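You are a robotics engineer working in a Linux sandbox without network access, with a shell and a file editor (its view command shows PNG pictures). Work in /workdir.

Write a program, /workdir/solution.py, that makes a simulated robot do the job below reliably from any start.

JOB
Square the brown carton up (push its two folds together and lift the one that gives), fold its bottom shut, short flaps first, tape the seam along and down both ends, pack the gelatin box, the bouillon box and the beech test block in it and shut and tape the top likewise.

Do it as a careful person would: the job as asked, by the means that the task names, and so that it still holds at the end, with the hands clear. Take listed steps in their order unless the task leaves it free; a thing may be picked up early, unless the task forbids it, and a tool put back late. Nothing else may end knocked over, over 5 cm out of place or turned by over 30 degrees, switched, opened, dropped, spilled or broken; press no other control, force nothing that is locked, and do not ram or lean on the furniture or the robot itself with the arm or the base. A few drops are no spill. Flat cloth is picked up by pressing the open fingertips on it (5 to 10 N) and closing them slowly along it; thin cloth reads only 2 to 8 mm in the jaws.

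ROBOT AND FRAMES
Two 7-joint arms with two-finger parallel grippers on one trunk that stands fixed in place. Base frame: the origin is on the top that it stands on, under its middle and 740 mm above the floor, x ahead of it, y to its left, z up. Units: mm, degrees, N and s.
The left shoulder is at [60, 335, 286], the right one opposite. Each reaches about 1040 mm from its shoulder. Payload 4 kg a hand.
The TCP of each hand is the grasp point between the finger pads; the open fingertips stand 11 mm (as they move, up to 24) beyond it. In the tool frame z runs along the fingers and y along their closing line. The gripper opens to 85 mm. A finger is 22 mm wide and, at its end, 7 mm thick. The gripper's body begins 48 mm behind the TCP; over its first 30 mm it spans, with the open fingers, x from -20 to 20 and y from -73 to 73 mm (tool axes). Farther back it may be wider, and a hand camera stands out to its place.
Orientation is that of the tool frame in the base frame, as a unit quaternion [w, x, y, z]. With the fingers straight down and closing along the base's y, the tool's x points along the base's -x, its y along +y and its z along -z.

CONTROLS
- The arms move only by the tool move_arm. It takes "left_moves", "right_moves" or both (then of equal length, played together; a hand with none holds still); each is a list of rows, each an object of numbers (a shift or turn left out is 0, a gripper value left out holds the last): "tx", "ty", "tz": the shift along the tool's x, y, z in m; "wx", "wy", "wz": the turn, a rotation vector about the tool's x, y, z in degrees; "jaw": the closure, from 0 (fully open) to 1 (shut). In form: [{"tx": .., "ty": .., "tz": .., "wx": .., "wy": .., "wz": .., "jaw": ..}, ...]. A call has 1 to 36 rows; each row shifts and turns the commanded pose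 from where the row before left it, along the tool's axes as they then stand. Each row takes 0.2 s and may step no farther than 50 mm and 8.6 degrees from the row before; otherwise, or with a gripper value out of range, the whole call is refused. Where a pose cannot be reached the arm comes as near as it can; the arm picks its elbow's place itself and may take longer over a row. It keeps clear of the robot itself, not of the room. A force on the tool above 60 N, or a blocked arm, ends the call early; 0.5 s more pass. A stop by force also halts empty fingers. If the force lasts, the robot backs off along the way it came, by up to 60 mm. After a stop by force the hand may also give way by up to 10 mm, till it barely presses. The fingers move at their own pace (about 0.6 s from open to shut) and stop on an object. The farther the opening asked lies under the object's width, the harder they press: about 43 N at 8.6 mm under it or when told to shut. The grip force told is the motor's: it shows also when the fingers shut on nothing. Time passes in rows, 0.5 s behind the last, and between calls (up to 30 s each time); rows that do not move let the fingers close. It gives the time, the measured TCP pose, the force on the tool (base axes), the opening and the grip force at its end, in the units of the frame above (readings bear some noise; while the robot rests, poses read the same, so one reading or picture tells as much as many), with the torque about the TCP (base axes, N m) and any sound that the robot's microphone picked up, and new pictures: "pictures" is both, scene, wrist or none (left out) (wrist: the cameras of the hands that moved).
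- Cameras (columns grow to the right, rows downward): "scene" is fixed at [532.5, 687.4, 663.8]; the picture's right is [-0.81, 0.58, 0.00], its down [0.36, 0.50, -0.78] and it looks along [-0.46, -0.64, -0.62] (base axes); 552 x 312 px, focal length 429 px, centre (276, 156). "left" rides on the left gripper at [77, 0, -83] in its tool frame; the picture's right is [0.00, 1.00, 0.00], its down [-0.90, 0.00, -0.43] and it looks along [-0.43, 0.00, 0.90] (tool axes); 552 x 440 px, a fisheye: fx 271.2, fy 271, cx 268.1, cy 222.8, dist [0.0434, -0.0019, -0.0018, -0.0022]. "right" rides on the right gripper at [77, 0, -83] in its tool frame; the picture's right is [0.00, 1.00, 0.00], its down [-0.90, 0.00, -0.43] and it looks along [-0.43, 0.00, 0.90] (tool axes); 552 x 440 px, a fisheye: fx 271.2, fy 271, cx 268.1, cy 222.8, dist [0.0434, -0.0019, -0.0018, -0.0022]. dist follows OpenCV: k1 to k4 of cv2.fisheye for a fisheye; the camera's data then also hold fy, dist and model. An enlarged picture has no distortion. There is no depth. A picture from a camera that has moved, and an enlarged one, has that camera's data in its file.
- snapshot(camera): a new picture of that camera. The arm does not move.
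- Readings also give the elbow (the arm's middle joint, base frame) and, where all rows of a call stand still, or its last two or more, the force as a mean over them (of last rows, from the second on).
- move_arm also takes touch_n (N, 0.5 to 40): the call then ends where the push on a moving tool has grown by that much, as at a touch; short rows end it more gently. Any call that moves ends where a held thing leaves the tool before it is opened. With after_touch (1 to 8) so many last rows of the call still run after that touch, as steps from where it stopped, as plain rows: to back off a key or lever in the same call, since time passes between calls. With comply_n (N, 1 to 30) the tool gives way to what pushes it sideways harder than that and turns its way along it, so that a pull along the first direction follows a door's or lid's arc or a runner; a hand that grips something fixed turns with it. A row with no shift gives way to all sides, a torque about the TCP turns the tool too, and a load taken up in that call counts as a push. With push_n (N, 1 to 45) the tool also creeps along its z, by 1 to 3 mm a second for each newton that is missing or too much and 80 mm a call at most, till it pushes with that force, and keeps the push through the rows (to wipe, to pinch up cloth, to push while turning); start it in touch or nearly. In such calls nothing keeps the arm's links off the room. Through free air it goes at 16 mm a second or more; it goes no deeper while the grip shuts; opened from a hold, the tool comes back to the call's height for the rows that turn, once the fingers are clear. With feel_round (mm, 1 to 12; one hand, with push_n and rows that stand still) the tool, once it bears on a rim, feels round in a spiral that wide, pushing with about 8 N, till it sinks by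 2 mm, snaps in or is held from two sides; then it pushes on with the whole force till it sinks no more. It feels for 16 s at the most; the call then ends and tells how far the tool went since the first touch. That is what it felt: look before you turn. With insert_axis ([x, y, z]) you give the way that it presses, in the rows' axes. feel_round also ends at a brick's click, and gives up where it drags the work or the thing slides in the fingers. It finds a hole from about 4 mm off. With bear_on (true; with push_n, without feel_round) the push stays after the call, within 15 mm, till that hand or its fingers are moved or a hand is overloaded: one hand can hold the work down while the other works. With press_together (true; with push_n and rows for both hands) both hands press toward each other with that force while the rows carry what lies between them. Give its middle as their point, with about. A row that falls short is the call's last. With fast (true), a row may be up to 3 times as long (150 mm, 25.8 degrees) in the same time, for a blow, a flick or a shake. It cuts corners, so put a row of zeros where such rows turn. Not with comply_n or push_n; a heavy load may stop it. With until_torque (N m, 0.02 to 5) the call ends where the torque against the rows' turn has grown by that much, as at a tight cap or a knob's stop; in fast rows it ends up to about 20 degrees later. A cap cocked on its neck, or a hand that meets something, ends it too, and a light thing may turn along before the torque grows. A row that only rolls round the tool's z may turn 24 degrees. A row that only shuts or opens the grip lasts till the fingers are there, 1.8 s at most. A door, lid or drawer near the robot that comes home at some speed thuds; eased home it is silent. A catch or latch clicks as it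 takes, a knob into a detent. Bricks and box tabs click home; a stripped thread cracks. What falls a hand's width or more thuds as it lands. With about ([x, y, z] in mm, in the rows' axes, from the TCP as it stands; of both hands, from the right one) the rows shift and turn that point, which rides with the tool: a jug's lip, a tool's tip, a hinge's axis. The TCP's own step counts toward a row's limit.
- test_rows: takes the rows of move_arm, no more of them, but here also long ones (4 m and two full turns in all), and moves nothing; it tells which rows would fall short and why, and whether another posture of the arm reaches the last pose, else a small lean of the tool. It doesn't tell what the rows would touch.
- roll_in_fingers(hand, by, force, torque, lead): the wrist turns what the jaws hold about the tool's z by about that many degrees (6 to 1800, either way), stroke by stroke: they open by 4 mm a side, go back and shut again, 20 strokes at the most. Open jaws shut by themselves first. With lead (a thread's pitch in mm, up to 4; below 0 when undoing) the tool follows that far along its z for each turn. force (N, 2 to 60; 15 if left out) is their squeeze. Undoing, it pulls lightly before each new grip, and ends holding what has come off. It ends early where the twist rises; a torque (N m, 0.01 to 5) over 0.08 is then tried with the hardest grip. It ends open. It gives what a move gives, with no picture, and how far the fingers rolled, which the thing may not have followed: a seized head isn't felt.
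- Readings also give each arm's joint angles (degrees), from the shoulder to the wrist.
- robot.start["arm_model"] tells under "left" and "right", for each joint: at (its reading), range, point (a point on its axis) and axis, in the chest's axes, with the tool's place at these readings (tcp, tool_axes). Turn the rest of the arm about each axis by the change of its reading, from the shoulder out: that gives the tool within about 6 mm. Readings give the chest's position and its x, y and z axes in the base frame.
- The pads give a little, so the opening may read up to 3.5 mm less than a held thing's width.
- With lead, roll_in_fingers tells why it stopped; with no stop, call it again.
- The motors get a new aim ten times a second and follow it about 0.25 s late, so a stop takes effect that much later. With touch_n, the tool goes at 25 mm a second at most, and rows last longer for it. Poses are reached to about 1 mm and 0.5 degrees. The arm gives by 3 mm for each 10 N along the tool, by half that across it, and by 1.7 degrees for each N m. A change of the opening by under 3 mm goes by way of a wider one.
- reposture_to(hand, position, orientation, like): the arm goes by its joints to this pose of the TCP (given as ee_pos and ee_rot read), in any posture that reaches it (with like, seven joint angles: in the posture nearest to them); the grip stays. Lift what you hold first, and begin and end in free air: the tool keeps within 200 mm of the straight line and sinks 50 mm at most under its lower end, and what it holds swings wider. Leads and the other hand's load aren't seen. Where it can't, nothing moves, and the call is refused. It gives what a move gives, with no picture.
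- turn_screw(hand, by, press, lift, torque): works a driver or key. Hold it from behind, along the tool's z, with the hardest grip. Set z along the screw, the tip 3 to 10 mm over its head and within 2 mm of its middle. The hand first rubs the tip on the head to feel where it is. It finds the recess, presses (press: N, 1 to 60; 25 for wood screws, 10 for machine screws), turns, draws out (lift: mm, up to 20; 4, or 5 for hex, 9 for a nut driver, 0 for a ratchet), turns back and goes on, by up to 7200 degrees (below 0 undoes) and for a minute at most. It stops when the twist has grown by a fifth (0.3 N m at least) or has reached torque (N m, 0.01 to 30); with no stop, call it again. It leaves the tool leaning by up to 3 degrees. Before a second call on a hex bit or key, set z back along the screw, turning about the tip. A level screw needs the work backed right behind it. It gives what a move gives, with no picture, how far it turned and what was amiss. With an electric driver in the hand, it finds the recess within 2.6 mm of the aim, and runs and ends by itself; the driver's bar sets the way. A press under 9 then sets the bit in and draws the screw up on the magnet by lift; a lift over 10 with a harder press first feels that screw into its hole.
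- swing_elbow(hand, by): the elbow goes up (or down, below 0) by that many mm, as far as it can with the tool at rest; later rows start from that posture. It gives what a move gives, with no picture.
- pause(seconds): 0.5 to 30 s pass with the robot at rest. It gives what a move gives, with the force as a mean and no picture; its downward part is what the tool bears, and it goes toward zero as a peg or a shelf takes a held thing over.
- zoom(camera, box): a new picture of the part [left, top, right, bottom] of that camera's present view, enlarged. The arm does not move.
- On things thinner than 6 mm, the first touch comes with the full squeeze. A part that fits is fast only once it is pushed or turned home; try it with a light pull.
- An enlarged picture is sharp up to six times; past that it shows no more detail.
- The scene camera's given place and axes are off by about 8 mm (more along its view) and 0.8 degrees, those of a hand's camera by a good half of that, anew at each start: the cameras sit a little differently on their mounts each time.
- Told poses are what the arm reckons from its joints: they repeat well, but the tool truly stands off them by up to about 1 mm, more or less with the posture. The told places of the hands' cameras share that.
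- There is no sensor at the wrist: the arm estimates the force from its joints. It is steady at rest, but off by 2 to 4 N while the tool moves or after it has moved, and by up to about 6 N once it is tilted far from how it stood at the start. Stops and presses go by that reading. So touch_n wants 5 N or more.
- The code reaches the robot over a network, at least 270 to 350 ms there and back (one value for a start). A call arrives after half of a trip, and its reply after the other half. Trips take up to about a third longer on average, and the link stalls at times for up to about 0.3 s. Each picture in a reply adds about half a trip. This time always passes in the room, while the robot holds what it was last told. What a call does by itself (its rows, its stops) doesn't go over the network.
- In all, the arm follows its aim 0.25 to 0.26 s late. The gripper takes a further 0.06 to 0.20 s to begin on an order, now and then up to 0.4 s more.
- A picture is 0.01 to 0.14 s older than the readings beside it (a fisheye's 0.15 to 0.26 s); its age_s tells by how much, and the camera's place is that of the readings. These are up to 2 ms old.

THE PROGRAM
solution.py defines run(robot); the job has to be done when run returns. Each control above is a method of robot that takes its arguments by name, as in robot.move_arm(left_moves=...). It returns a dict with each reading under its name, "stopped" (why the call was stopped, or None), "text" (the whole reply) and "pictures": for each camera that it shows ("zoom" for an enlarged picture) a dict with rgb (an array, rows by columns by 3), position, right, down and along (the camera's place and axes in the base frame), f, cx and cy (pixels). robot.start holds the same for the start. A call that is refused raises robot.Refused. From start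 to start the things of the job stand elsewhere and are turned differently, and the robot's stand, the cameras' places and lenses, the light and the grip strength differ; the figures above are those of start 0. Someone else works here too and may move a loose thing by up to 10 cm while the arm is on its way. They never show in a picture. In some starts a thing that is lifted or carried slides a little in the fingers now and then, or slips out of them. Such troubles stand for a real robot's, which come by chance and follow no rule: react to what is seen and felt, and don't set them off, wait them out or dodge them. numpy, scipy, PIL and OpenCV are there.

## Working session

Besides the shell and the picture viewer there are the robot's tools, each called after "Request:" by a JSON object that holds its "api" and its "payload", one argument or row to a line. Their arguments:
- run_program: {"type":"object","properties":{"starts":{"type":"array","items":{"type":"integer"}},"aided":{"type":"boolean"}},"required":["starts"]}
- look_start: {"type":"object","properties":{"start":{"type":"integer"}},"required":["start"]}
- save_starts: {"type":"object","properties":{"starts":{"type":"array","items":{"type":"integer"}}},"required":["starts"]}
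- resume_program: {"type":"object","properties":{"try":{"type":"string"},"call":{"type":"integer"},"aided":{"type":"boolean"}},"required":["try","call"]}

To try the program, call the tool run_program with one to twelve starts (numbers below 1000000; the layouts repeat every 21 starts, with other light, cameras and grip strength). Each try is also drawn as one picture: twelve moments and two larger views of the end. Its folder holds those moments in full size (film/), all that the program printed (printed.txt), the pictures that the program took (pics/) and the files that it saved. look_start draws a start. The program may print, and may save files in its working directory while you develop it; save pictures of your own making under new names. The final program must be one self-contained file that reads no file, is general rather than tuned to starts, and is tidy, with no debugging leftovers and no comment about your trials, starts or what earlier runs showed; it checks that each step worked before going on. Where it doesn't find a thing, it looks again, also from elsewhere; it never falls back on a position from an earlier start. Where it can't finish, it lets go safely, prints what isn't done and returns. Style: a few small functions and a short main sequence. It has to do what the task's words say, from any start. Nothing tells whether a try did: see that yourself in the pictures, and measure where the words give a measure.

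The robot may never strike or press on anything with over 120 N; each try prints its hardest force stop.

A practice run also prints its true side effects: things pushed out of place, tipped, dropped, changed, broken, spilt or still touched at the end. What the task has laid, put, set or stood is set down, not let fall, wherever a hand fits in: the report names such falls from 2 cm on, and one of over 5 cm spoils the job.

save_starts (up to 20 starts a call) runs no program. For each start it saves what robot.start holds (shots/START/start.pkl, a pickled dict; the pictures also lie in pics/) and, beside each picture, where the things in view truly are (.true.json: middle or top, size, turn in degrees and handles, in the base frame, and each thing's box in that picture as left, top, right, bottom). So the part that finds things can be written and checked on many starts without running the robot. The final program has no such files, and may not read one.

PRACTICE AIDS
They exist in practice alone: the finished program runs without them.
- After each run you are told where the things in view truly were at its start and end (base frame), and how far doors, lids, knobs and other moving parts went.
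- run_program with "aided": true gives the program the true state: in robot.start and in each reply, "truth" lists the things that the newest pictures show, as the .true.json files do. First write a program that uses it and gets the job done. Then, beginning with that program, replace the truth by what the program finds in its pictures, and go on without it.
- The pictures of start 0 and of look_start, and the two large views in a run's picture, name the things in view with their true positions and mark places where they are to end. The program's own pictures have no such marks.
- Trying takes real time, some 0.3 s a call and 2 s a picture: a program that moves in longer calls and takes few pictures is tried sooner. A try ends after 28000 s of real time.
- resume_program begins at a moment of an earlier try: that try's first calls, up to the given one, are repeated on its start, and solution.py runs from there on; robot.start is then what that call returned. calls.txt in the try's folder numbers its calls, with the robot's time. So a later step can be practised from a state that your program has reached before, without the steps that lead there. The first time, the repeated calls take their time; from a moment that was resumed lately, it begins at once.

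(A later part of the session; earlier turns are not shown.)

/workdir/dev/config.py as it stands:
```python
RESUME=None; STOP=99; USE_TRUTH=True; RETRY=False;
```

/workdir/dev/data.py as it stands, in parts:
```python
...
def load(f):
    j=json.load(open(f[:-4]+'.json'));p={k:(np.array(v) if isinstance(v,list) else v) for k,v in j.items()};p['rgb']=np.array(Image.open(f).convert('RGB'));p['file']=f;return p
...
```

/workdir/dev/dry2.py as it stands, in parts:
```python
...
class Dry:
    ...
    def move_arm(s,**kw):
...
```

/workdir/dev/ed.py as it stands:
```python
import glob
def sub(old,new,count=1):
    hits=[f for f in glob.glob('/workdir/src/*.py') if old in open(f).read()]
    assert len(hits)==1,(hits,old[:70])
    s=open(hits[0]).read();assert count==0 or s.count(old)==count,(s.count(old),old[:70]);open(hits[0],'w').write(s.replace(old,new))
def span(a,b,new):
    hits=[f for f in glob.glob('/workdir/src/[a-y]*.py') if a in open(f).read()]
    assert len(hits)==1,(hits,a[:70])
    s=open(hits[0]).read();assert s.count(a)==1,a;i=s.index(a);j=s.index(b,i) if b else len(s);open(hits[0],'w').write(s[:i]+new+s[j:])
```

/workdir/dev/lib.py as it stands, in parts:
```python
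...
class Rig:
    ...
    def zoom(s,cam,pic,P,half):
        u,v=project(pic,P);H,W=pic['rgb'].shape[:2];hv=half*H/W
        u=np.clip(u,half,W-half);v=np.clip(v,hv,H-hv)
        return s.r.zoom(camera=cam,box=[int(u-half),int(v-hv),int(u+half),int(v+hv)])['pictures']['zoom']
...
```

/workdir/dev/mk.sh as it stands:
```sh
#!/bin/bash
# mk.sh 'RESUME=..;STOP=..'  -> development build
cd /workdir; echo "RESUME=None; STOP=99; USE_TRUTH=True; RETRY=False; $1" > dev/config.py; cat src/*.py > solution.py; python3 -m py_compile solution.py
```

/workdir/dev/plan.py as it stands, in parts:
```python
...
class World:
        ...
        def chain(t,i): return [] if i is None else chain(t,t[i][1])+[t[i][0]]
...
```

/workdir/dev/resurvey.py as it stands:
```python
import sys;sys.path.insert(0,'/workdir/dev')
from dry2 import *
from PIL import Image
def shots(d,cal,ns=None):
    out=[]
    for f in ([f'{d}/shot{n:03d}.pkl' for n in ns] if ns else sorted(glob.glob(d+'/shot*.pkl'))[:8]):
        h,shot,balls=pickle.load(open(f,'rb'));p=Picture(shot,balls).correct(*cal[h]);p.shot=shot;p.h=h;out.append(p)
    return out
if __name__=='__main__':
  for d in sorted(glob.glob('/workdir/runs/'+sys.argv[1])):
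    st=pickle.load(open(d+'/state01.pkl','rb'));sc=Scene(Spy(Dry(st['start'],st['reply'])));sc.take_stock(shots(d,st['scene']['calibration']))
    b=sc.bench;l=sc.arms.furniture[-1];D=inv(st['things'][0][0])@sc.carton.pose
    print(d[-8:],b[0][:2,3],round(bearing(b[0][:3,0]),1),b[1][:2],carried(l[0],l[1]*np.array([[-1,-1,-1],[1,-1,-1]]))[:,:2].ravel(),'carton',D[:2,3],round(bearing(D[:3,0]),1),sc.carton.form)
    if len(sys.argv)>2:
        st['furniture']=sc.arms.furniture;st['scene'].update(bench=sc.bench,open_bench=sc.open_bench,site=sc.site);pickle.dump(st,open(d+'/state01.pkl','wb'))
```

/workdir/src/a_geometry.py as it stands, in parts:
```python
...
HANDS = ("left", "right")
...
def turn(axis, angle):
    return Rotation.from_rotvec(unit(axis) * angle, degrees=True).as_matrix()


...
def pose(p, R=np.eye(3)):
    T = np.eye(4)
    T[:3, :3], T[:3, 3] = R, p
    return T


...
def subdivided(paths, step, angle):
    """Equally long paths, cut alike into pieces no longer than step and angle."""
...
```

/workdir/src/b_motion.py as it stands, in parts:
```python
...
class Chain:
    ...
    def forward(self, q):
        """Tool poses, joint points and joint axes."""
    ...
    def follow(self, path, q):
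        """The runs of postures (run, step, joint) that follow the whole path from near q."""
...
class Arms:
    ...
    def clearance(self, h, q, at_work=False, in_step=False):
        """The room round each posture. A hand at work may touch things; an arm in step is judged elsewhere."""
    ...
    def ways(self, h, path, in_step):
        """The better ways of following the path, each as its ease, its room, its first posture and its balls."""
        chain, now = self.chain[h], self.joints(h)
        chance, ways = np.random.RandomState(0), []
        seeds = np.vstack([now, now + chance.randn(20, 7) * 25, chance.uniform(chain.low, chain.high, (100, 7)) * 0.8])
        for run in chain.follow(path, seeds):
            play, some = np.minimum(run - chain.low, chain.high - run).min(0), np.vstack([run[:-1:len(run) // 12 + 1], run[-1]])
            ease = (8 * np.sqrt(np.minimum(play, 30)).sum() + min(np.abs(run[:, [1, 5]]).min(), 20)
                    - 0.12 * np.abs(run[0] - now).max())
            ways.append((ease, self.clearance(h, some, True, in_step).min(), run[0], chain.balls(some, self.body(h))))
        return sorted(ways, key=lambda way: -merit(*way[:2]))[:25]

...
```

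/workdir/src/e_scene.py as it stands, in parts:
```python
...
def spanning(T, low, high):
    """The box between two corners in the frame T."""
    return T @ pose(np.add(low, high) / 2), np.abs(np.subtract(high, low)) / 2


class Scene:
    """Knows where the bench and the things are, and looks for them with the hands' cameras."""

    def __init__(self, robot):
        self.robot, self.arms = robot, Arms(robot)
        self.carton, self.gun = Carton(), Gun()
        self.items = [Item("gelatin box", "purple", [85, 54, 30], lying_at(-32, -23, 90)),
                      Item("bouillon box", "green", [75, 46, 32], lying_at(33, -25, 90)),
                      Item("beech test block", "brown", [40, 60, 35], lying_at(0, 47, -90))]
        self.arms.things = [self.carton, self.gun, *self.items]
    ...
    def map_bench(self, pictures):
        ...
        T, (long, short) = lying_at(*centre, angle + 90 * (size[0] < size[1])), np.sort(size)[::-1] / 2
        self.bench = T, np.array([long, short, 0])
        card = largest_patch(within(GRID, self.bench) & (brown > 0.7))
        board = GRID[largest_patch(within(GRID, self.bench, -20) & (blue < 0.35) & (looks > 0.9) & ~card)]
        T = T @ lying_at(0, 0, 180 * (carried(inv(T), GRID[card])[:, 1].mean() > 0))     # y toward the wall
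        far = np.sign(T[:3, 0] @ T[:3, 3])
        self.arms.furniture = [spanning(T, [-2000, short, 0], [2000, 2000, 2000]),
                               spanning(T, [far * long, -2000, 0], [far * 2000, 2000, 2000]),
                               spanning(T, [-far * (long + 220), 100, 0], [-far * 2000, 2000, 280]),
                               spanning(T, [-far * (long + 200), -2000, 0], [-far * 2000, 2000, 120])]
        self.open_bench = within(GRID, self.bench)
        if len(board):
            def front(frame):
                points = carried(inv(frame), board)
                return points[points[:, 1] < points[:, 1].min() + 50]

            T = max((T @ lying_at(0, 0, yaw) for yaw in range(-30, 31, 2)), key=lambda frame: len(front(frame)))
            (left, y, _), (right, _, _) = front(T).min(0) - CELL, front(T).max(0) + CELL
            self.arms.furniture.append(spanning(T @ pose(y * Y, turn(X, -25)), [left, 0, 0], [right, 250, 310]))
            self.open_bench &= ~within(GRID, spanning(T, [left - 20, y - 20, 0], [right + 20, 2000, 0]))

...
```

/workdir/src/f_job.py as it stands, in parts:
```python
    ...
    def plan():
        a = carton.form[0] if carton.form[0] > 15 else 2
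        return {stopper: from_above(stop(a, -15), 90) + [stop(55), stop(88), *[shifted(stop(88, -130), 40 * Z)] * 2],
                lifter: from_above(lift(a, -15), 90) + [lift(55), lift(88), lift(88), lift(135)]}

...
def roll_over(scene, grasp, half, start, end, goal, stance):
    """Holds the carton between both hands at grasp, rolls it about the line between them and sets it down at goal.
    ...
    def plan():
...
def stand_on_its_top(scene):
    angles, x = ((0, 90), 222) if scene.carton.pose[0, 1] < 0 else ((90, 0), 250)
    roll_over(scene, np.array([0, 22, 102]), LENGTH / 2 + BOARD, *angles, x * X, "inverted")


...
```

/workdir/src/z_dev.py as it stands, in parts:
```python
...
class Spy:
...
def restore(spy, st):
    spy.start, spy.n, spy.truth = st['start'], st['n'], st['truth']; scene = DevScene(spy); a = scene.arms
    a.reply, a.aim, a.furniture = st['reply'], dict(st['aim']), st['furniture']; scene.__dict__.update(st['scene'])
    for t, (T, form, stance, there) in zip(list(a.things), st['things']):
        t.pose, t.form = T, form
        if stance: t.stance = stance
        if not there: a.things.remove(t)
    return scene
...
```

View /tmp/s.png

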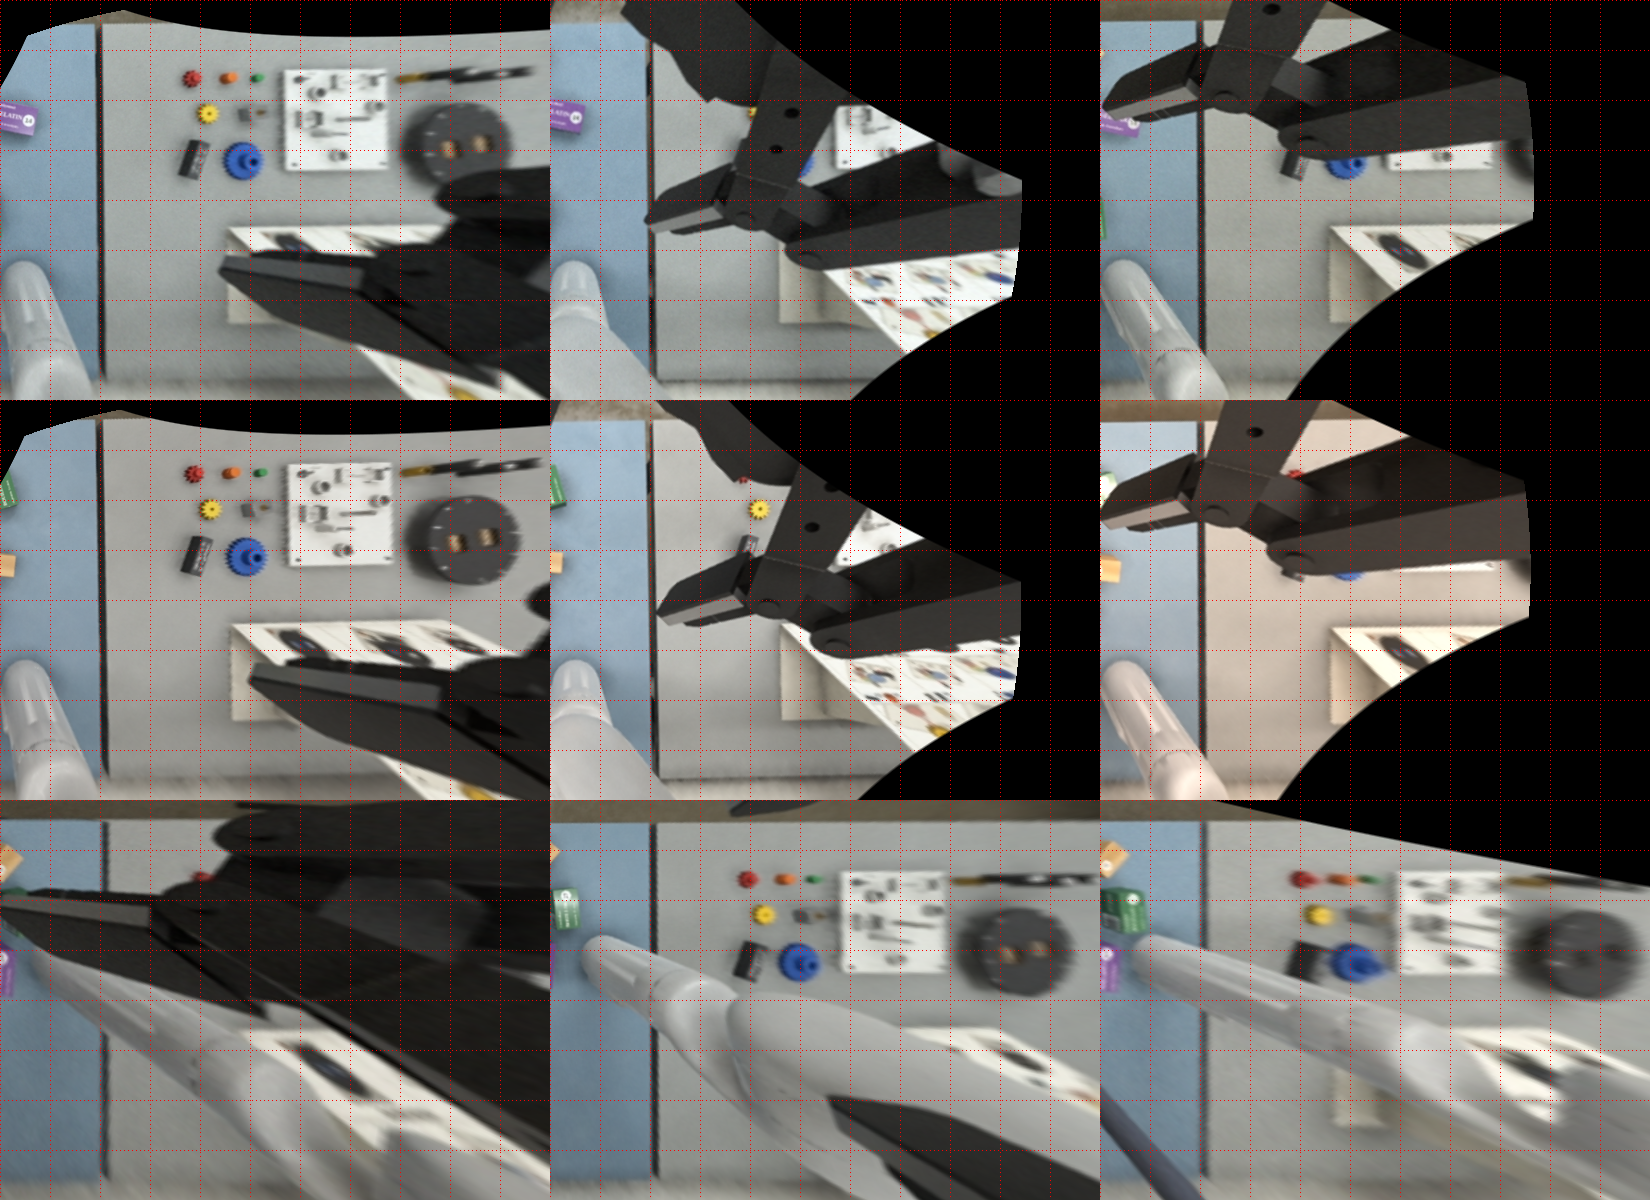

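```bash
cd /workdir; python3 - <<'E'
import sys;sys.path.insert(0,'dev')
from ed import *
sub('''                               spanning(T, [-far * (long + 220), 100, 0], [-far * 2000, 2000, 280]),
                               spanning(T, [-far * (long + 200), -2000, 0], [-far * 2000, 2000, 120])]''',
'''                               spanning(T, [-far * (long + 150), -2000, 0], [-far * 2000, 2000, 45]),
                               leaning_board(T, -far * (long + 255), -far * 2000, 50)]''')
sub("spanning(T @ pose(y * Y, turn(X, -25)), [left, 0, 0], [right, 250, 310])","leaning_board(T, left, right, y)")
sub('''class Scene:
''','''def leaning_board(T, left, right, front):
    return spanning(T @ pose(front * Y, turn(X, -22)), [left, 0, 0], [right, 250, 305])


class Scene:
''')
E
python3 dev/resurvey.py '036*' save; python3 dev/dry2.py '036_start3' 1;python3 dev/dry2.py '036_start1[29]' 1
```

```text
6_start0 [-24. 176.] 90.0 [600. 352.] [-144.  -48. -144.  424.] carton [1.5 1. ] -0.0 [2. 0. 0.]
_start12 [-134.6  107.3] 134.1 [600.6 356.2] [ -30.7 -115.5 -315.   247.2] carton [1.4 1.1] 0.0 [2. 0. 0.]
_start14 [ 276. -124.] 90.0 [596. 356.] [ 410.5  239.6  349.7 -193. ] carton [ 2.3 -1.1] -0.0 [2. 0. 0.]
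_start16 [-24. 168.] 90.0 [592. 352.] [-125.3 -103.2  -62.3  345.1] carton [-0.3  0.2] -0.0 [2. 0. 0.]
_start19 [-138.  106.] 135.0 [596.8 356.4] [ -88.9 -110.5 -363.3  253.7] carton [1.5 1.5] 0.0 [2. 0. 0.]
6_start2 [ 275.7 -121.2] 90.8 [597.7 352.5] [ 406.   207.4  412.3 -224.8] carton [1.9 0.3] 0.3 [2. 0. 0.]
6_start3 [-133.9  106. ] 134.6 [596.3 351.8] [ -66.  -133.9 -398.9  203.9] carton [ 0.7 -0.7] 0.3 [2. 0. 0.]
6_start9 [-24. 176.] 90.0 [600. 352.] [-126.  -109.3  -78.1  346. ] carton [1.7 0.2] -0.5 [2. 0. 0.]
/workdir/runs/036_start3 WHY left runs 55 stretch [317. 310. 322. 315. 298. 280. 268. 252. 259. 278. 303.]
   trunk other self self2 furn*5 things table [113. 325.  86. 246. 528. 525. 362. 552. 325. 263.  39.]
WHY right runs 26 stretch [374. 342. 353. 348. 334. 320. 309. 295. 299. 315. 336.]
   trunk other self self2 furn*5 things table [  57.  326.   77.   90.  136. 1041.   -5.   11.  246.  149.   39.]
FAILED 10 turn the carton over Failed('out of reach for the left and the right arm')
reached 10 call 190 clock 502 real 10
  #131 t=363 l[230.  -65.2 203.2] F[-2 -1 -1] w=42.0 r[ 230.  -110.8  203.2] F[-3 -1  0] w=42.0  !!!! gap -5
/workdir/runs/036_start12 WHY left runs 54 stretch [315. 307. 319. 312. 295. 278. 266. 249. 255. 275. 300.]
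   trunk other self self2 furn*5 things table [113. 325.  86. 246. 535. 528. 367. 557. 286. 263.  39.]
WHY right runs 26 stretch [374. 342. 353. 348. 334. 320. 310. 295. 299. 315. 336.]
   trunk other self self2 furn*5 things table [  57.  326.   78.   90.  144. 1047.   -4.   16.  235.  148.   39.]
FAILED 10 turn the carton over Failed('out of reach for the left and the right arm')
reached 10 call 196 clock 520 real 13
  #135 t=375 l[230.  -65.2 203.2] F[-1  1  2] w=42.0 r[ 230.  -110.8  203.2] F[ 1 -1  2] w=42.0  !!!! gap -5
/workdir/runs/036_start19 WHY left runs 54 stretch [319. 312. 324. 317. 300. 282. 270. 254. 261. 280. 305.]
   trunk other self self2 furn*5 things table [113. 325.  86. 246. 533. 532. 358. 548. 337. 264.  39.]
WHY right runs 26 stretch [374. 342. 353. 348. 334. 320. 310. 295. 299. 315. 336.]
   trunk other self self2 furn*5 things table [  57.  326.   78.   90.  140. 1043.   -5.    9.  289.  148.   39.]
FAILED 10 turn the carton over Failed('out of reach for the left and the right arm')
reached 10 call 196 clock 508 real 13
  #136 t=368 l[230.  -65.2 203.2] F[0 2 0] w=42.0 r[ 230.  -110.8  203.2] F[ 1 -1  1] w=42.0  !!!! gap -5
```

```bash
cd /workdir; cat > /tmp/fl.py <<'E'
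import sys;sys.path.insert(0,'/workdir/dev')
from dry2 import *
import dry2
d='/workdir/runs/036_start3'
st=pickle.load(open(d+'/state01.pkl','rb'));sc=restore(Spy(Dry(st['start'],st['reply'])),st)
a=sc.arms;print(a.chain['right'].low,a.chain['right'].high)
sc.carton.stance='inverted';sc.carton.form=np.array([90.,90,90]);sc.carton.pose=sc.site
class Got(Exception):pass
def appr(thing,plan): raise Got(plan())
sc.approach=appr
for s,e in((180,0),(0,180)):
  try: roll_over(sc,98*Z,79,s,e,sc.site[:3,3],'upright')
  except Got as g: paths=g.args[0]
  for h in HANDS:
    path=subdivided([paths[h]],40,10)[0];ch=a.chain[h]
    seeds=np.random.RandomState(1).uniform(ch.low,ch.high,(600,7))*0.9;runs=ch.follow(path,seeds)
    res=[(a.clearance(h,r,True,True).min(),np.minimum(r-ch.low,ch.high-r).min(),r) for r in runs]
    res.sort(key=lambda x:-x[0]);print(s,e,h,len(runs))
    for c,p,r in res[:40:5]: print(round(c),round(p),r[0].round(),r[-1].round(),ch.forward(r[[0,len(r)//2,-1]])[1][:,3].round().ravel())
E
python3 /tmp/fl.py
```

```text
[-175. -126. -175.    2. -175. -117. -175.] [175. 126. 175. 145. 175. 117. 175.]
180 0 left 148
39 0 [ 129.  -98.  137.  132.  -28.   28. -109.] [ 128. -116.  122.  132. -150.  -17. -169.] [337. 643. 233. 327. 626. 151. 304. 620. 103.]
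39 3 [-36.  88. -32. 130. 126. -42.  96.] [-26.  90. -34. 130. 111. -42. -73.] [396. 582. 305. 423. 543. 296. 435. 521. 287.]
39 1 [145. -85. 155. 132. 125. -48. 102.] [155. -88. 153. 131. 111. -48. -69.] [414. 556. 323. 437. 514. 318. 448. 493. 307.]
39 1 [147. -84. 158. 132. 123. -51. 104.] [157. -86. 155. 131. 110. -52. -68.] [422. 540. 333. 444. 498. 328. 453. 477. 317.]
39 1 [150. -83. 161. 132. 121. -55. 107.] [160. -85. 158. 131. 109. -55. -67.] [431. 521. 342. 450. 480. 339. 459. 458. 326.]
39 2 [-14.  79.  -7. 131. 111. -71. 114.] [ -5.  81. -10. 130. 101. -72. -63.] [460. 432. 368. 467. 394. 372. 473. 369. 356.]
39 2 [-11.  79.  -5. 131. 110. -74. 116.] [ -2.  80.  -8. 130. 100. -76. -62.] [464. 414. 370. 468. 376. 376. 474. 351. 359.]
39 2 [ -2.  78.   6. 131. 108. -86. 120.] [  7.  79.   2. 131.  98. -88. -60.] [472. 347. 371. 469. 310. 383. 471. 284. 364.]
180 0 right 64
-5 10 [-40.  74.  -2. 120. 144. -78.  97.] [  -5.   82.   30.  125.  126. -102.  -53.] [ 364. -596.  403.  419. -510.  411.  475. -375.  340.]
-5 2 [-31.  74.  10. 120. 139. -85. 107.] [   4.   88.   41.  125.  126. -115.  -44.] [ 406. -542.  399.  450. -448.  392.  480. -306.  293.]
-14 10 [-49.  75. -12. 120. 150. -72.  87.] [-13.  79.  21. 125. 127. -94. -60.] [ 324. -639.  395.  387. -560.  416.  462. -428.  364.]
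-18 10 [-58.  79. -24. 120. 158. -66.  75.] [-21.  77.  11. 125. 130. -85. -67.] [ 272. -683.  372.  344. -615.  410.  440. -484.  380.]
-47 5 [-68.  85. -37. 119. 170. -61.  58.] [-30.  76.   1. 124. 134. -76. -75.] [ 208. -722.  327.  285. -672.  384.  410. -542.  385.]
-69 0 [-71.  87. -41. 119. 175. -61.  52.] [-33.  76.  -3. 124. 135. -73. -78.] [ 187. -731.  308.  264. -689.  370.  399. -559.  385.]
-69 0 [-71.  87. -41. 119. 175. -61.  52.] [-33.  76.  -3. 124. 135. -73. -78.] [ 187. -731.  308.  264. -689.  370.  399. -559.  385.]
-69 0 [-71.  88. -41. 119. 175. -61.  51.] [-33.  76.  -3. 124. 135. -73. -78.] [ 187. -731.  308.  264. -689.  370.  399. -559.  385.]
0 180 left 120
39 4 [-59. 113. -60. 130.  25.  26.  13.] [-41. 105. -51. 129. 146. -18.  72.] [254. 667. 124. 358. 617. 207. 361. 605. 180.]
39 2 [147. -84. 157. 132. 123. -50. -76.] [147. -93. 144. 132. 118. -36. 104.] [420. 544. 330. 424. 537. 330. 421. 546. 265.]
39 0 [ -60.  116.  -62.  130. -147.  -28. -175.] [ -41.  104.  -50.  129.  -38.   19. -103.] [241. 665. 106. 366. 612. 223. 366. 601. 187.]
39 0 [163. -79. 175. 131. 115. -71. -65.] [167. -82. 166. 131. 106. -65. 116.] [461. 431. 368. 457. 410. 401. 469. 409. 345.]
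39 3 [-12.  79.  -5. 131. 111. -73. -65.] [ -8.  81. -14. 130. 102. -67. 116.] [463. 419. 370. 458. 398. 405. 471. 396. 350.]
39 2 [  8.  80.  16. 132. 107. -98. -56.] [ 13.  80.   8. 131.  97. -95. 121.] [471. 277. 359. 453. 251. 413. 465. 243. 360.]
39 2 [  16.   82.   25.  132.  106. -108.  -53.] [  21.   81.   17.  131.   96. -106.  122.] [463. 223. 340. 442. 196. 400. 451. 187. 348.]
39 0 [  22.   85.   31.  132.  106. -117.  -51.] [  22.   82.   19.  131.   96. -108.  122.] [452. 181. 318. 434. 167. 389. 448. 178. 346.]
0 180 right 28
-5 10 [ -11.   82.   35.  121.  133. -105.  -53.] [-35.  77.  -5. 124. 136. -71. 100.] [ 469. -413.  344.  426. -473.  436.  391. -571.  383.]
-5 6 [  -6.   85.   40.  121.  133. -111.  -48.] [-30.  76.   1. 124. 134. -76. 105.] [ 476. -382.  321.  442. -442.  424.  410. -541.  385.]
-5 2 [  -3.   87.   45.  121.  133. -115.  -44.] [-27.  76.   5. 124. 132. -79. 109.] [ 480. -359.  301.  451. -419.  413.  423. -519.  384.]
-5 0 [  -1.   89.   47.  121.  133. -117.  -42.] [-25.  76.   7. 124. 131. -81. 110.] [ 481. -348.  289.  456. -408.  406.  429. -508.  383.]
-24 11 [-25.  75.  16. 121. 137. -90. -68.] [-52.  82. -25. 124. 151. -57.  79.] [ 426. -509.  391.  362. -575.  448.  309. -664.  348.]
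-137 1 [-64.  82. -31. 119. -16.  63.  66.] [-86. 124. -72. 123.  40.  64. 174.] [ 237. -706.  350.  130. -744.  256.   77. -684.   58.]
```

```bash
cd /workdir; python3 - <<'E'
import sys;sys.path.insert(0,'dev')
from ed import *
sub("[-far * 2000, 2000, 45]","[-far * 2000, 0, 45]")
sub("chance.uniform(chain.low, chain.high, (100, 7)) * 0.8])","chance.uniform(chain.low, chain.high, (300, 7)) * 0.8])")
E
python3 dev/resurvey.py '036*' save >/dev/null; python3 dev/dry2.py '036_start3' 1 & python3 dev/dry2.py '036_start1[29]' 1; wait; dev/mk.sh 'RESUME=("036_start0",1);STOP=9'
```

```text
/workdir/runs/036_start3 reached 17 call 343 clock 908 real 32
  #133 t=376 l[230.  -65.2 203.2] F[-1  1  2] w=42.0 r[ 230.  -110.8  203.2] F[ 1 -1  2] w=42.0  !!!! ga  #134 t=375 hop l[299  63 443] q=[ -29   21  -92   80    8   91 -/workdir/runs/036_start12 reached 17 call 349 clock 937 real 38
  #133 t=376 l[230.  -65.2 203.2] F[-1  1  2] w=42.0 r[ 230.  -110.8  203.2] F[ 1 -1  2] w=42.0  !!!! ga  #134 t=375 hop l[299  63 443] q=[ -29   21  -92   80    8   91 -   #290 t=793 l[230.  -65.2 129.7] F[-1  1  2] w=42.0 r[ 230.  -110.8  129.7] F[ 1 -1  2] w=42.0  !!!! gap -5
/workdir/runs/036_start19 reached 17 call 354 clock 928 real 37
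  #130 t=358 l[230.  -65.2 203.2] F[0 2 0] w=42.0 r[ 230.  -110.8  203.2] F[ 1 -1  1] w=42.0  !!!! gap -5
   #296 t=787 l[230.  -65.2 129.7] F[0 2 0] w=42.0 r[ 230.  -110.8  129.7] F[ 1 -1  1] w=42.0  !!!! gap -5
```

Request:
{"api": "resume_program", "payload": {
  "try": "036_start0",
  "call": 19,
  "aided": true
}}

```text
start 0: the program ran to its end; ended at 83 s after 7 calls; force stops 0; side effects: loan gelatin broken; picture: runs/037_start0/film.png
truly, at the start (base frame, mm): brown carton middle [142.0, 80.0, 2.0], turned 90.0 degrees; gelatin box middle [57.0, -193.0, 15.0], turned -5.0 degrees; brown carton inside top [187.0, 80.0, 79.0], turned 90.0 degrees; bouillon box middle [163.0, -244.0, 16.0], turned 6.0 degrees; beech test block middle [262.0, -197.0, 18.0], turned 138.0 degrees; brown carton front bottom flap middle [231.0, 80.0, 2.0], turned to 0.0 degrees (shut 90.0, open 0.0); brown carton back bottom flap middle [231.0, 230.0, 11.0], turned to 0.0 degrees (shut 90.0, open 0.0); brown carton left bottom flap middle [227.0, 45.0, 8.0], turned to 0.0 degrees (shut 90.0, open 0.0); brown carton right bottom flap middle [227.0, 265.0, 4.0], turned to -0.0 degrees (shut 90.0, open 0.0)
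truly, at the end (base frame, mm): brown carton middle [142.0, 80.0, 2.0], turned 90.0 degrees; gelatin box middle [57.0, -193.0, 15.0], turned -5.0 degrees; brown carton inside top [187.0, 80.0, 79.0], turned 90.0 degrees; bouillon box middle [163.0, -244.0, 16.0], turned 6.0 degrees; beech test block middle [262.0, -197.0, 18.0], turned 138.0 degrees; brown carton left top flap middle [57.0, 45.0, 8.0], turned to 0.0 degrees (shut 90.0, open 0.0); brown carton left wall middle [142.0, 45.0, 8.0], turned to 2.0 degrees (shut 90.0, open 0.0); brown carton front top flap middle [53.0, 80.0, 2.0], turned to 0.0 degrees (shut 90.0, open 0.0); brown carton left bottom flap middle [227.0, 45.0, 8.0], turned to 0.0 degrees (shut 90.0, open 0.0); brown carton front bottom flap middle [231.0, 80.0, 2.0], turned to 0.0 degrees (shut 90.0, open 0.0); brown carton back top flap middle [53.0, 230.0, 11.0], turned to 0.0 degrees (shut 90.0, open 0.0); brown carton back wall middle [142.0, 230.0, 11.0], turned to 178.0 degrees (shut 90.0, open 0.0)
truly, parts that move: brown carton front bottom flap turns from 90 (shut) to 0 (open) degrees: 0 at the start, 0 to 0 on the way, 0 at the end; brown carton back bottom flap turns from 90 (shut) to 0 (open) degrees: 0 at the start, 0 to 0 on the way, 0 at the end; brown carton left bottom flap turns from 90 (shut) to 0 (open) degrees: 0 at the start, 0 to 0 on the way, 0 at the end; brown carton right bottom flap turns from 90 (shut) to 0 (open) degrees: -0 at the start, -0 to -0 on the way, -0 at the end; brown carton back wall turns from 90 (shut) to 0 (open) degrees: 178 at the start, 178 to 178 on the way, 178 at the end; brown carton left wall turns from 90 (shut) to 0 (open) degrees: 2 at the start, 2 to 2 on the way, 2 at the end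; brown carton right wall turns from 90 (shut) to 0 (open) degrees: 2 at the start, 2 to 2 on the way, 2 at the end; brown carton back top flap turns from 90 (shut) to 0 (open) degrees: 0 at the start, 0 to 0 on the way, 0 at the end
FAILED 1 move the gelatin box out of the way Failed('the fingers missed the gelatin box')
reached 1 call 26 clock 83 real 22
```

```bash
cd /workdir; cat runs/037_start0/log.txt | cut -c1-220; tail -8 runs/037_start0/calls.txt | cut -c1-300
```

```text
STEP 1 move the gelatin box out of the way: call 19 clock 64 real 0
  #20 t=70 hop r[ 350 -420  380] q=[ 76 -19  71  96  18  90 -51] off=3 
  #21 t=74 hop l[374  45 340] q=[ 82  12  40  90   3  73 -62] off=1 
  #22 t=76 hop l[  57 -193  140] q=[ 96  38   9  85  -6  58 -80] off=1 
see gelatin box [23] ok=True q=[0.91, 0.01] 0.1s at [  56.  -193.5] -4.8 [] ERR [-1.  -0.6] 0.2 true form []
  #24 t=79 l[  57.5 -192.9   29.9] F[0 0 1] w=85.3
  #25 t=81 l[  57.  -193.5   32.6] F[0 0 5] w=42.2
  #26 t=83 l[  57.2 -193.2   32.7] F[1 0 1] w=85.3
Traceback (most recent call last):
  File "solution.py", line 1306, in run
    try: (attempt(scene, step) if RETRY else step(scene))
                                             ~~~~^^^^^^^
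  File "solution.py", line 871, in set_aside
    pick_up(scene, item, h, grip, item.size[1])
    ~~~~~~~^^^^^^^^^^^^^^^^^^^^^^^^^^^^^^^^^^^^
  File "solution.py", line 813, in pick_up
    raise Failed(f"the fingers missed the {thing.name}")
<run_path>.Failed: the fingers missed the gelatin box

19 64.4 s snapshot
20 70.1 s reposture_to
21 73.8 s reposture_to
22 76.2 s reposture_to
23 76.5 s snapshot
24 79.0 s move_arm
25 80.9 s move_arm
26 83.0 s move_arm
```

View /workdir/runs/037_start0/film.png

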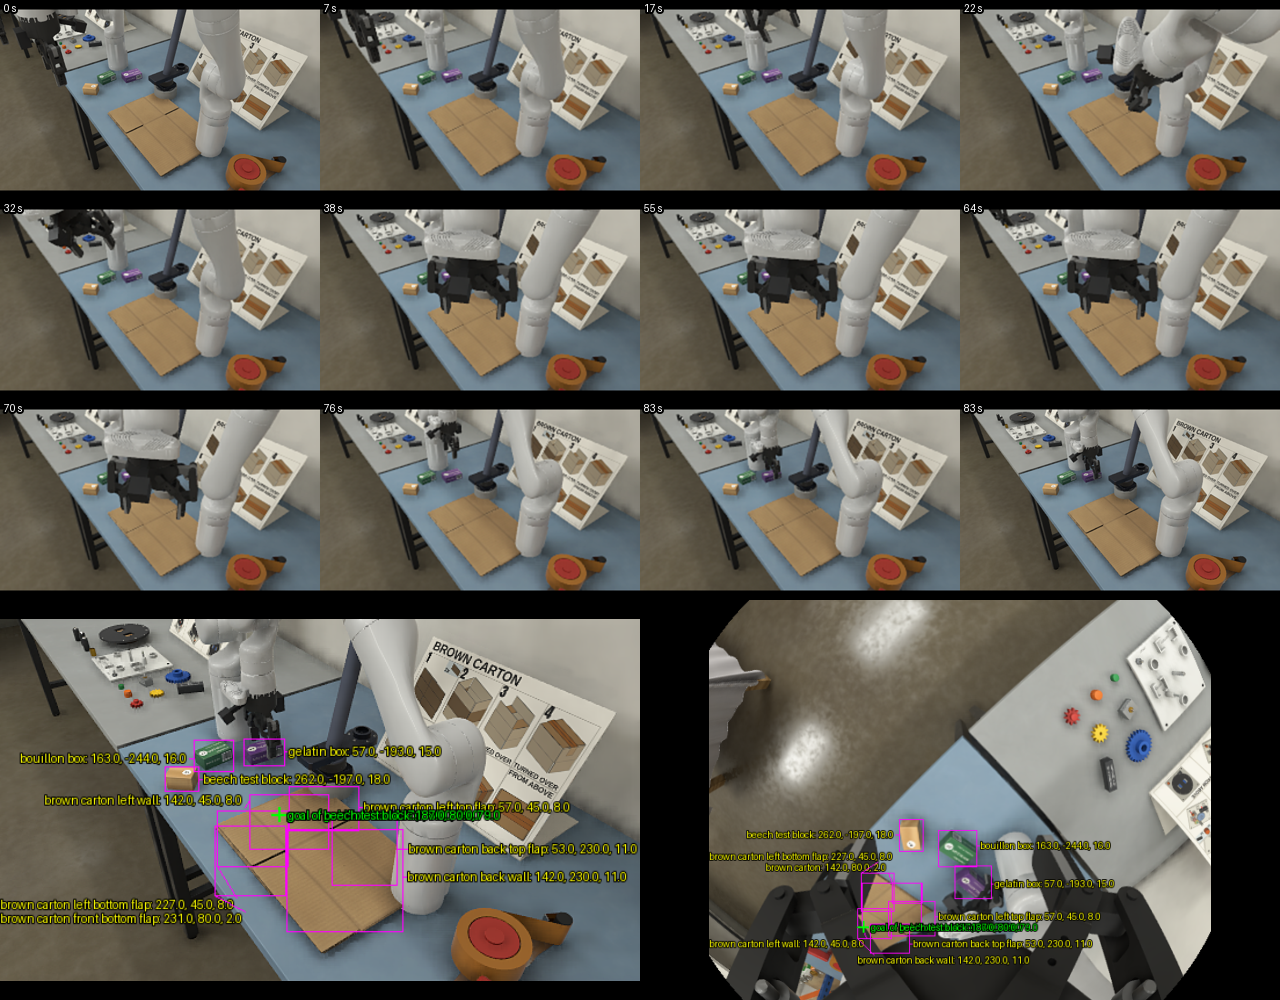

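```bash
cd /workdir; cat > solution.py <<'E'
def run(robot):
    for w in (56,54,53,52,51,50,49,48,47,46,45):
        r=robot.move_arm(left_moves=[{'jaw':1-w/85}])
        print(w,r['left_grip_width'],r['left_finger_force'],r['left_ft_force'],r['clock'],[l for l in r['text'].split('\n') if l and not l.startswith(('left_','right_','chest','clock'))])
E
```

```text
(no output)
```

Request:
{"api": "resume_program", "payload": {
  "try": "037_start0",
  "call": 24,
  "aided": true
}}

```text
start 0: the program ran to its end; ended at 96 s after 11 calls; force stops 0; side effects: loan gelatin broken; loan gelatin is still touched; picture: runs/038_start0/film.png
truly, at the start (base frame, mm): brown carton middle [142.0, 80.0, 2.0], turned 90.0 degrees; gelatin box middle [57.0, -193.0, 15.0], turned -5.0 degrees; brown carton inside top [187.0, 80.0, 79.0], turned 90.0 degrees; bouillon box middle [163.0, -244.0, 16.0], turned 6.0 degrees; beech test block middle [262.0, -197.0, 18.0], turned 138.0 degrees; brown carton front bottom flap middle [231.0, 80.0, 2.0], turned to 0.0 degrees (shut 90.0, open 0.0); brown carton back bottom flap middle [231.0, 230.0, 11.0], turned to 0.0 degrees (shut 90.0, open 0.0); brown carton left bottom flap middle [227.0, 45.0, 8.0], turned to 0.0 degrees (shut 90.0, open 0.0); brown carton right bottom flap middle [227.0, 265.0, 4.0], turned to -0.0 degrees (shut 90.0, open 0.0)
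truly, at the end (base frame, mm): brown carton middle [142.0, 80.0, 2.0], turned 90.0 degrees; gelatin box middle [57.0, -193.0, 15.0], turned -5.0 degrees; brown carton inside top [187.0, 80.0, 79.0], turned 90.0 degrees; bouillon box middle [163.0, -244.0, 16.0], turned 6.0 degrees; beech test block middle [262.0, -197.0, 18.0], turned 138.0 degrees; brown carton left top flap middle [57.0, 45.0, 8.0], turned to 0.0 degrees (shut 90.0, open 0.0); brown carton left wall middle [142.0, 45.0, 8.0], turned to 2.0 degrees (shut 90.0, open 0.0); brown carton left bottom flap middle [227.0, 45.0, 8.0], turned to 0.0 degrees (shut 90.0, open 0.0); brown carton front bottom flap middle [231.0, 80.0, 2.0], turned to 0.0 degrees (shut 90.0, open 0.0); brown carton back top flap middle [53.0, 230.0, 11.0], turned to 0.0 degrees (shut 90.0, open 0.0); brown carton back wall middle [142.0, 230.0, 11.0], turned to 178.0 degrees (shut 90.0, open 0.0)
truly, parts that move: brown carton front bottom flap turns from 90 (shut) to 0 (open) degrees: 0 at the start, 0 to 0 on the way, 0 at the end; brown carton back bottom flap turns from 90 (shut) to 0 (open) degrees: 0 at the start, 0 to 0 on the way, 0 at the end; brown carton left bottom flap turns from 90 (shut) to 0 (open) degrees: 0 at the start, 0 to 0 on the way, 0 at the end; brown carton right bottom flap turns from 90 (shut) to 0 (open) degrees: -0 at the start, -0 to -0 on the way, -0 at the end; brown carton left wall turns from 90 (shut) to 0 (open) degrees: 2 at the start, 2 to 2 on the way, 2 at the end; brown carton back wall turns from 90 (shut) to 0 (open) degrees: 178 at the start, 178 to 178 on the way, 178 at the end; brown carton left top flap turns from 90 (shut) to 0 (open) degrees: 0 at the start, 0 to 0 on the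 way, 0 at the end; brown carton back top flap turns from 90 (shut) to 0 (open) degrees: 0 at the start, 0 to 0 on the way, 0 at the end
56 56.4 0.1 [0.7, -0.3, 0.6] 80.4 ["left joints allow a turn about the tool's z of: [50.0, -70.0]"]
54 54.1 0.2 [0.7, -0.3, 0.7] 82.0 ["left joints allow a turn about the tool's z of: [50.0, -70.0]"]
53 54.1 0.8 [0.8, -0.5, 0.8] 83.0 ["left joints allow a turn about the tool's z of: [50.0, -70.0]"]
52 54.7 0.1 [0.7, -0.4, 1.0] 84.7 ["left joints allow a turn about the tool's z of: [50.0, -70.0]"]
51 52.0 0.4 [1.0, -0.9, 1.2] 85.7 ["left joints allow a turn about the tool's z of: [50.0, -70.0]"]
50 50.7 1.5 [0.7, -0.3, 0.6] 87.5 ["left joints allow a turn about the tool's z of: [50.0, -70.0]", 'stopped in row 1 (left hand): the held thing left the tool; the commanded pose is now the measured one']
49 50.0 1.6 [0.4, 0.0, -0.2] 89.5 ["left joints allow a turn about the tool's z of: [50.0, -70.0]", 'stopped in row 1 (left hand): the held thing left the tool; the commanded pose is now the measured one']
48 49.3 3.3 [0.6, -0.3, 1.0] 91.2 ["left joints allow a turn about the tool's z of: [50.0, -70.0]"]
47 48.3 5.7 [0.8, 0.0, 0.8] 92.9 ["left joints allow a turn about the tool's z of: [50.0, -70.0]"]
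46 48.3 6.3 [0.7, 0.1, 0.8] 94.2 ["left joints allow a turn about the tool's z of: [50.0, -70.0]"]
45 47.6 11.1 [0.9, -0.1, 0.8] 95.5 ["left joints allow a turn about the tool's z of: [50.0, -70.0]"]
```

```bash
cd /workdir; cat > solution.py <<'E'
def run(robot):
    for w in (54,51,48):
        r=robot.move_arm(left_moves=[{'jaw':1-w/85}]+[{}]*5,pictures='wrist')
        print(w,r['left_grip_width'],r['left_finger_force'],r['left_ft_force'],r['clock'],r['stopped'])
    r=robot.move_arm(left_moves=[{'tz':-.01}]*5+[{}]*5,pictures='wrist')
    print(w,r['left_grip_width'],r['left_finger_force'],r['left_ft_force'],r['clock'],r['stopped'],[t for t in r['truth'] if 'gelatin' in t['name']])
    robot.zoom(camera='left',box=[170,170,370,370])
E
```

```text
(no output)
```

Request:
{"api": "resume_program", "payload": {
  "try": "037_start0",
  "call": 24,
  "aided": true
}}

```text
start 0: the program ran to its end; ended at 90 s after 5 calls; force stops 0; side effects: loan gelatin is still touched; picture: runs/039_start0/film.png
truly, at the start (base frame, mm): brown carton middle [142.0, 80.0, 2.0], turned 90.0 degrees; gelatin box middle [57.0, -193.0, 15.0], turned -5.0 degrees; brown carton inside top [187.0, 80.0, 79.0], turned 90.0 degrees; bouillon box middle [163.0, -244.0, 16.0], turned 6.0 degrees; beech test block middle [262.0, -197.0, 18.0], turned 138.0 degrees; brown carton front bottom flap middle [231.0, 80.0, 2.0], turned to 0.0 degrees (shut 90.0, open 0.0); brown carton back bottom flap middle [231.0, 230.0, 11.0], turned to 0.0 degrees (shut 90.0, open 0.0); brown carton left bottom flap middle [227.0, 45.0, 8.0], turned to 0.0 degrees (shut 90.0, open 0.0); brown carton right bottom flap middle [227.0, 265.0, 4.0], turned to -0.0 degrees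 (shut 90.0, open 0.0)
truly, at the end (base frame, mm): brown carton middle [142.0, 80.0, 2.0], turned 90.0 degrees; gelatin box middle [57.0, -193.0, 64.0], turned -5.0 degrees; brown carton inside top [187.0, 80.0, 79.0], turned 90.0 degrees; bouillon box middle [163.0, -244.0, 16.0], turned 6.0 degrees; beech test block middle [262.0, -197.0, 18.0], turned 138.0 degrees; brown carton left top flap middle [57.0, 45.0, 8.0], turned to 0.0 degrees (shut 90.0, open 0.0); brown carton left wall middle [142.0, 45.0, 8.0], turned to 2.0 degrees (shut 90.0, open 0.0); brown carton front top flap middle [53.0, 80.0, 2.0], turned to 0.0 degrees (shut 90.0, open 0.0); brown carton left bottom flap middle [227.0, 45.0, 8.0], turned to 0.0 degrees (shut 90.0, open 0.0); brown carton front bottom flap middle [231.0, 80.0, 2.0], turned to 0.0 degrees (shut 90.0, open 0.0); brown carton back top flap middle [53.0, 230.0, 11.0], turned to 0.0 degrees (shut 90.0, open 0.0); brown carton back wall middle [142.0, 230.0, 11.0], turned to 178.0 degrees (shut 90.0, open 0.0)
truly, parts that move: brown carton front bottom flap turns from 90 (shut) to 0 (open) degrees: 0 at the start, 0 to 0 on the way, 0 at the end; brown carton back bottom flap turns from 90 (shut) to 0 (open) degrees: 0 at the start, 0 to 0 on the way, 0 at the end; brown carton left bottom flap turns from 90 (shut) to 0 (open) degrees: 0 at the start, 0 to 0 on the way, 0 at the end; brown carton right bottom flap turns from 90 (shut) to 0 (open) degrees: -0 at the start, -0 to -0 on the way, -0 at the end; brown carton left top flap turns from 90 (shut) to 0 (open) degrees: 0 at the start, 0 to 0 on the way, 0 at the end; brown carton left wall turns from 90 (shut) to 0 (open) degrees: 2 at the start, 2 to 2 on the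 way, 2 at the end; brown carton front top flap turns from 90 (shut) to 0 (open) degrees: 0 at the start, 0 to 0 on the way, 0 at the end; brown carton back top flap turns from 90 (shut) to 0 (open) degrees: 0 at the start, 0 to 0 on the way, 0 at the end
54 54.4 0.1 [0.8, 0.0, 0.8] 81.4 None
51 52.4 3.9 [1.0, -0.2, 1.2] 83.6 None
48 51.3 11.3 [1.1, -0.3, 1.7] 86.0 None
48 51.3 11.0 [1.4, -0.6, -2.0] 89.0 None [{'name': 'gelatin box', 'centre': [57.0, -193.0, 64.0], 'size': [85.0, 54.0, 30.0], 'yaw': -5.0, 'tilt': 0, 'foot_top_z': [49.0, 79.0]}]
```

```bash
cd /workdir; cat > solution.py <<'E'
def run(robot):
    for w in (57.6,54.4,51.2,48,44.8,41.6,38.4,35.2):
        r=robot.move_arm(left_moves=[{'jaw':1-w/85}]+[{}]*2)
        print(w,r['left_grip_width'],r['left_finger_force'],r['clock'],r['stopped'],[l for l in r['text'].split('\n') if 'heard' in l])
E
```

```text
(no output)
```

Request:
{"api": "resume_program", "payload": {
  "try": "037_start0",
  "call": 24,
  "aided": true
}}

```text
start 0: the program ran to its end; ended at 92 s after 8 calls; force stops 0; side effects: loan gelatin broken; loan gelatin is still touched; picture: runs/040_start0/film.png
truly, at the start (base frame, mm): brown carton middle [142.0, 80.0, 2.0], turned 90.0 degrees; gelatin box middle [57.0, -193.0, 15.0], turned -5.0 degrees; brown carton inside top [187.0, 80.0, 79.0], turned 90.0 degrees; bouillon box middle [163.0, -244.0, 16.0], turned 6.0 degrees; beech test block middle [262.0, -197.0, 18.0], turned 138.0 degrees; brown carton front bottom flap middle [231.0, 80.0, 2.0], turned to 0.0 degrees (shut 90.0, open 0.0); brown carton back bottom flap middle [231.0, 230.0, 11.0], turned to 0.0 degrees (shut 90.0, open 0.0); brown carton left bottom flap middle [227.0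, 45.0, 8.0], turned to 0.0 degrees (shut 90.0, open 0.0); brown carton right bottom flap middle [227.0, 265.0, 4.0], turned to -0.0 degrees (shut 90.0, open 0.0)
truly, at the end (base frame, mm): brown carton middle [142.0, 80.0, 2.0], turned 90.0 degrees; gelatin box middle [57.0, -193.0, 15.0], turned -5.0 degrees; brown carton inside top [187.0, 80.0, 79.0], turned 90.0 degrees; bouillon box middle [163.0, -244.0, 16.0], turned 6.0 degrees; beech test block middle [262.0, -197.0, 18.0], turned 138.0 degrees; brown carton left top flap middle [57.0, 45.0, 8.0], turned to 0.0 degrees (shut 90.0, open 0.0); brown carton left wall middle [142.0, 45.0, 8.0], turned to 2.0 degrees (shut 90.0, open 0.0); brown carton front top flap middle [53.0, 80.0, 2.0], turned to 0.0 degrees (shut 90.0, open 0.0); brown carton left bottom flap middle [227.0, 45.0, 8.0], turned to 0.0 degrees (shut 90.0, open 0.0); brown carton front bottom flap middle [231.0, 80.0, 2.0], turned to 0.0 degrees (shut 90.0, open 0.0); brown carton back top flap middle [53.0, 230.0, 11.0], turned to 0.0 degrees (shut 90.0, open 0.0); brown carton back wall middle [142.0, 230.0, 11.0], turned to 178.0 degrees (shut 90.0, open 0.0)
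truly, parts that move: brown carton front bottom flap turns from 90 (shut) to 0 (open) degrees: 0 at the start, 0 to 0 on the way, 0 at the end; brown carton back bottom flap turns from 90 (shut) to 0 (open) degrees: 0 at the start, 0 to 0 on the way, 0 at the end; brown carton left bottom flap turns from 90 (shut) to 0 (open) degrees: 0 at the start, 0 to 0 on the way, 0 at the end; brown carton right bottom flap turns from 90 (shut) to 0 (open) degrees: -0 at the start, -0 to -0 on the way, -0 at the end; brown carton left top flap turns from 90 (shut) to 0 (open) degrees: 0 at the start, 0 to 0 on the way, 0 at the end; brown carton left wall turns from 90 (shut) to 0 (open) degrees: 2 at the start, 2 to 2 on the way, 2 at the end; brown carton front top flap turns from 90 (shut) to 0 (open) degrees: 0 at the start, 0 to 0 on the way, 0 at the end; brown carton back top flap turns from 90 (shut) to 0 (open) degrees: 0 at the start, 0 to 0 on the way, 0 at the end
57.6 58.5 0.1 80.8 None []
54.4 54.4 0.1 82.3 None []
51.2 52.4 4.5 83.7 None []
48 51.3 10.9 85.3 None []
44.8 50.3 19.6 87.0 None []
41.6 46.9 21.0 88.6 None []
38.4 45.6 25.6 90.6 None []
35.2 43.2 31.8 92.0 None []
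```

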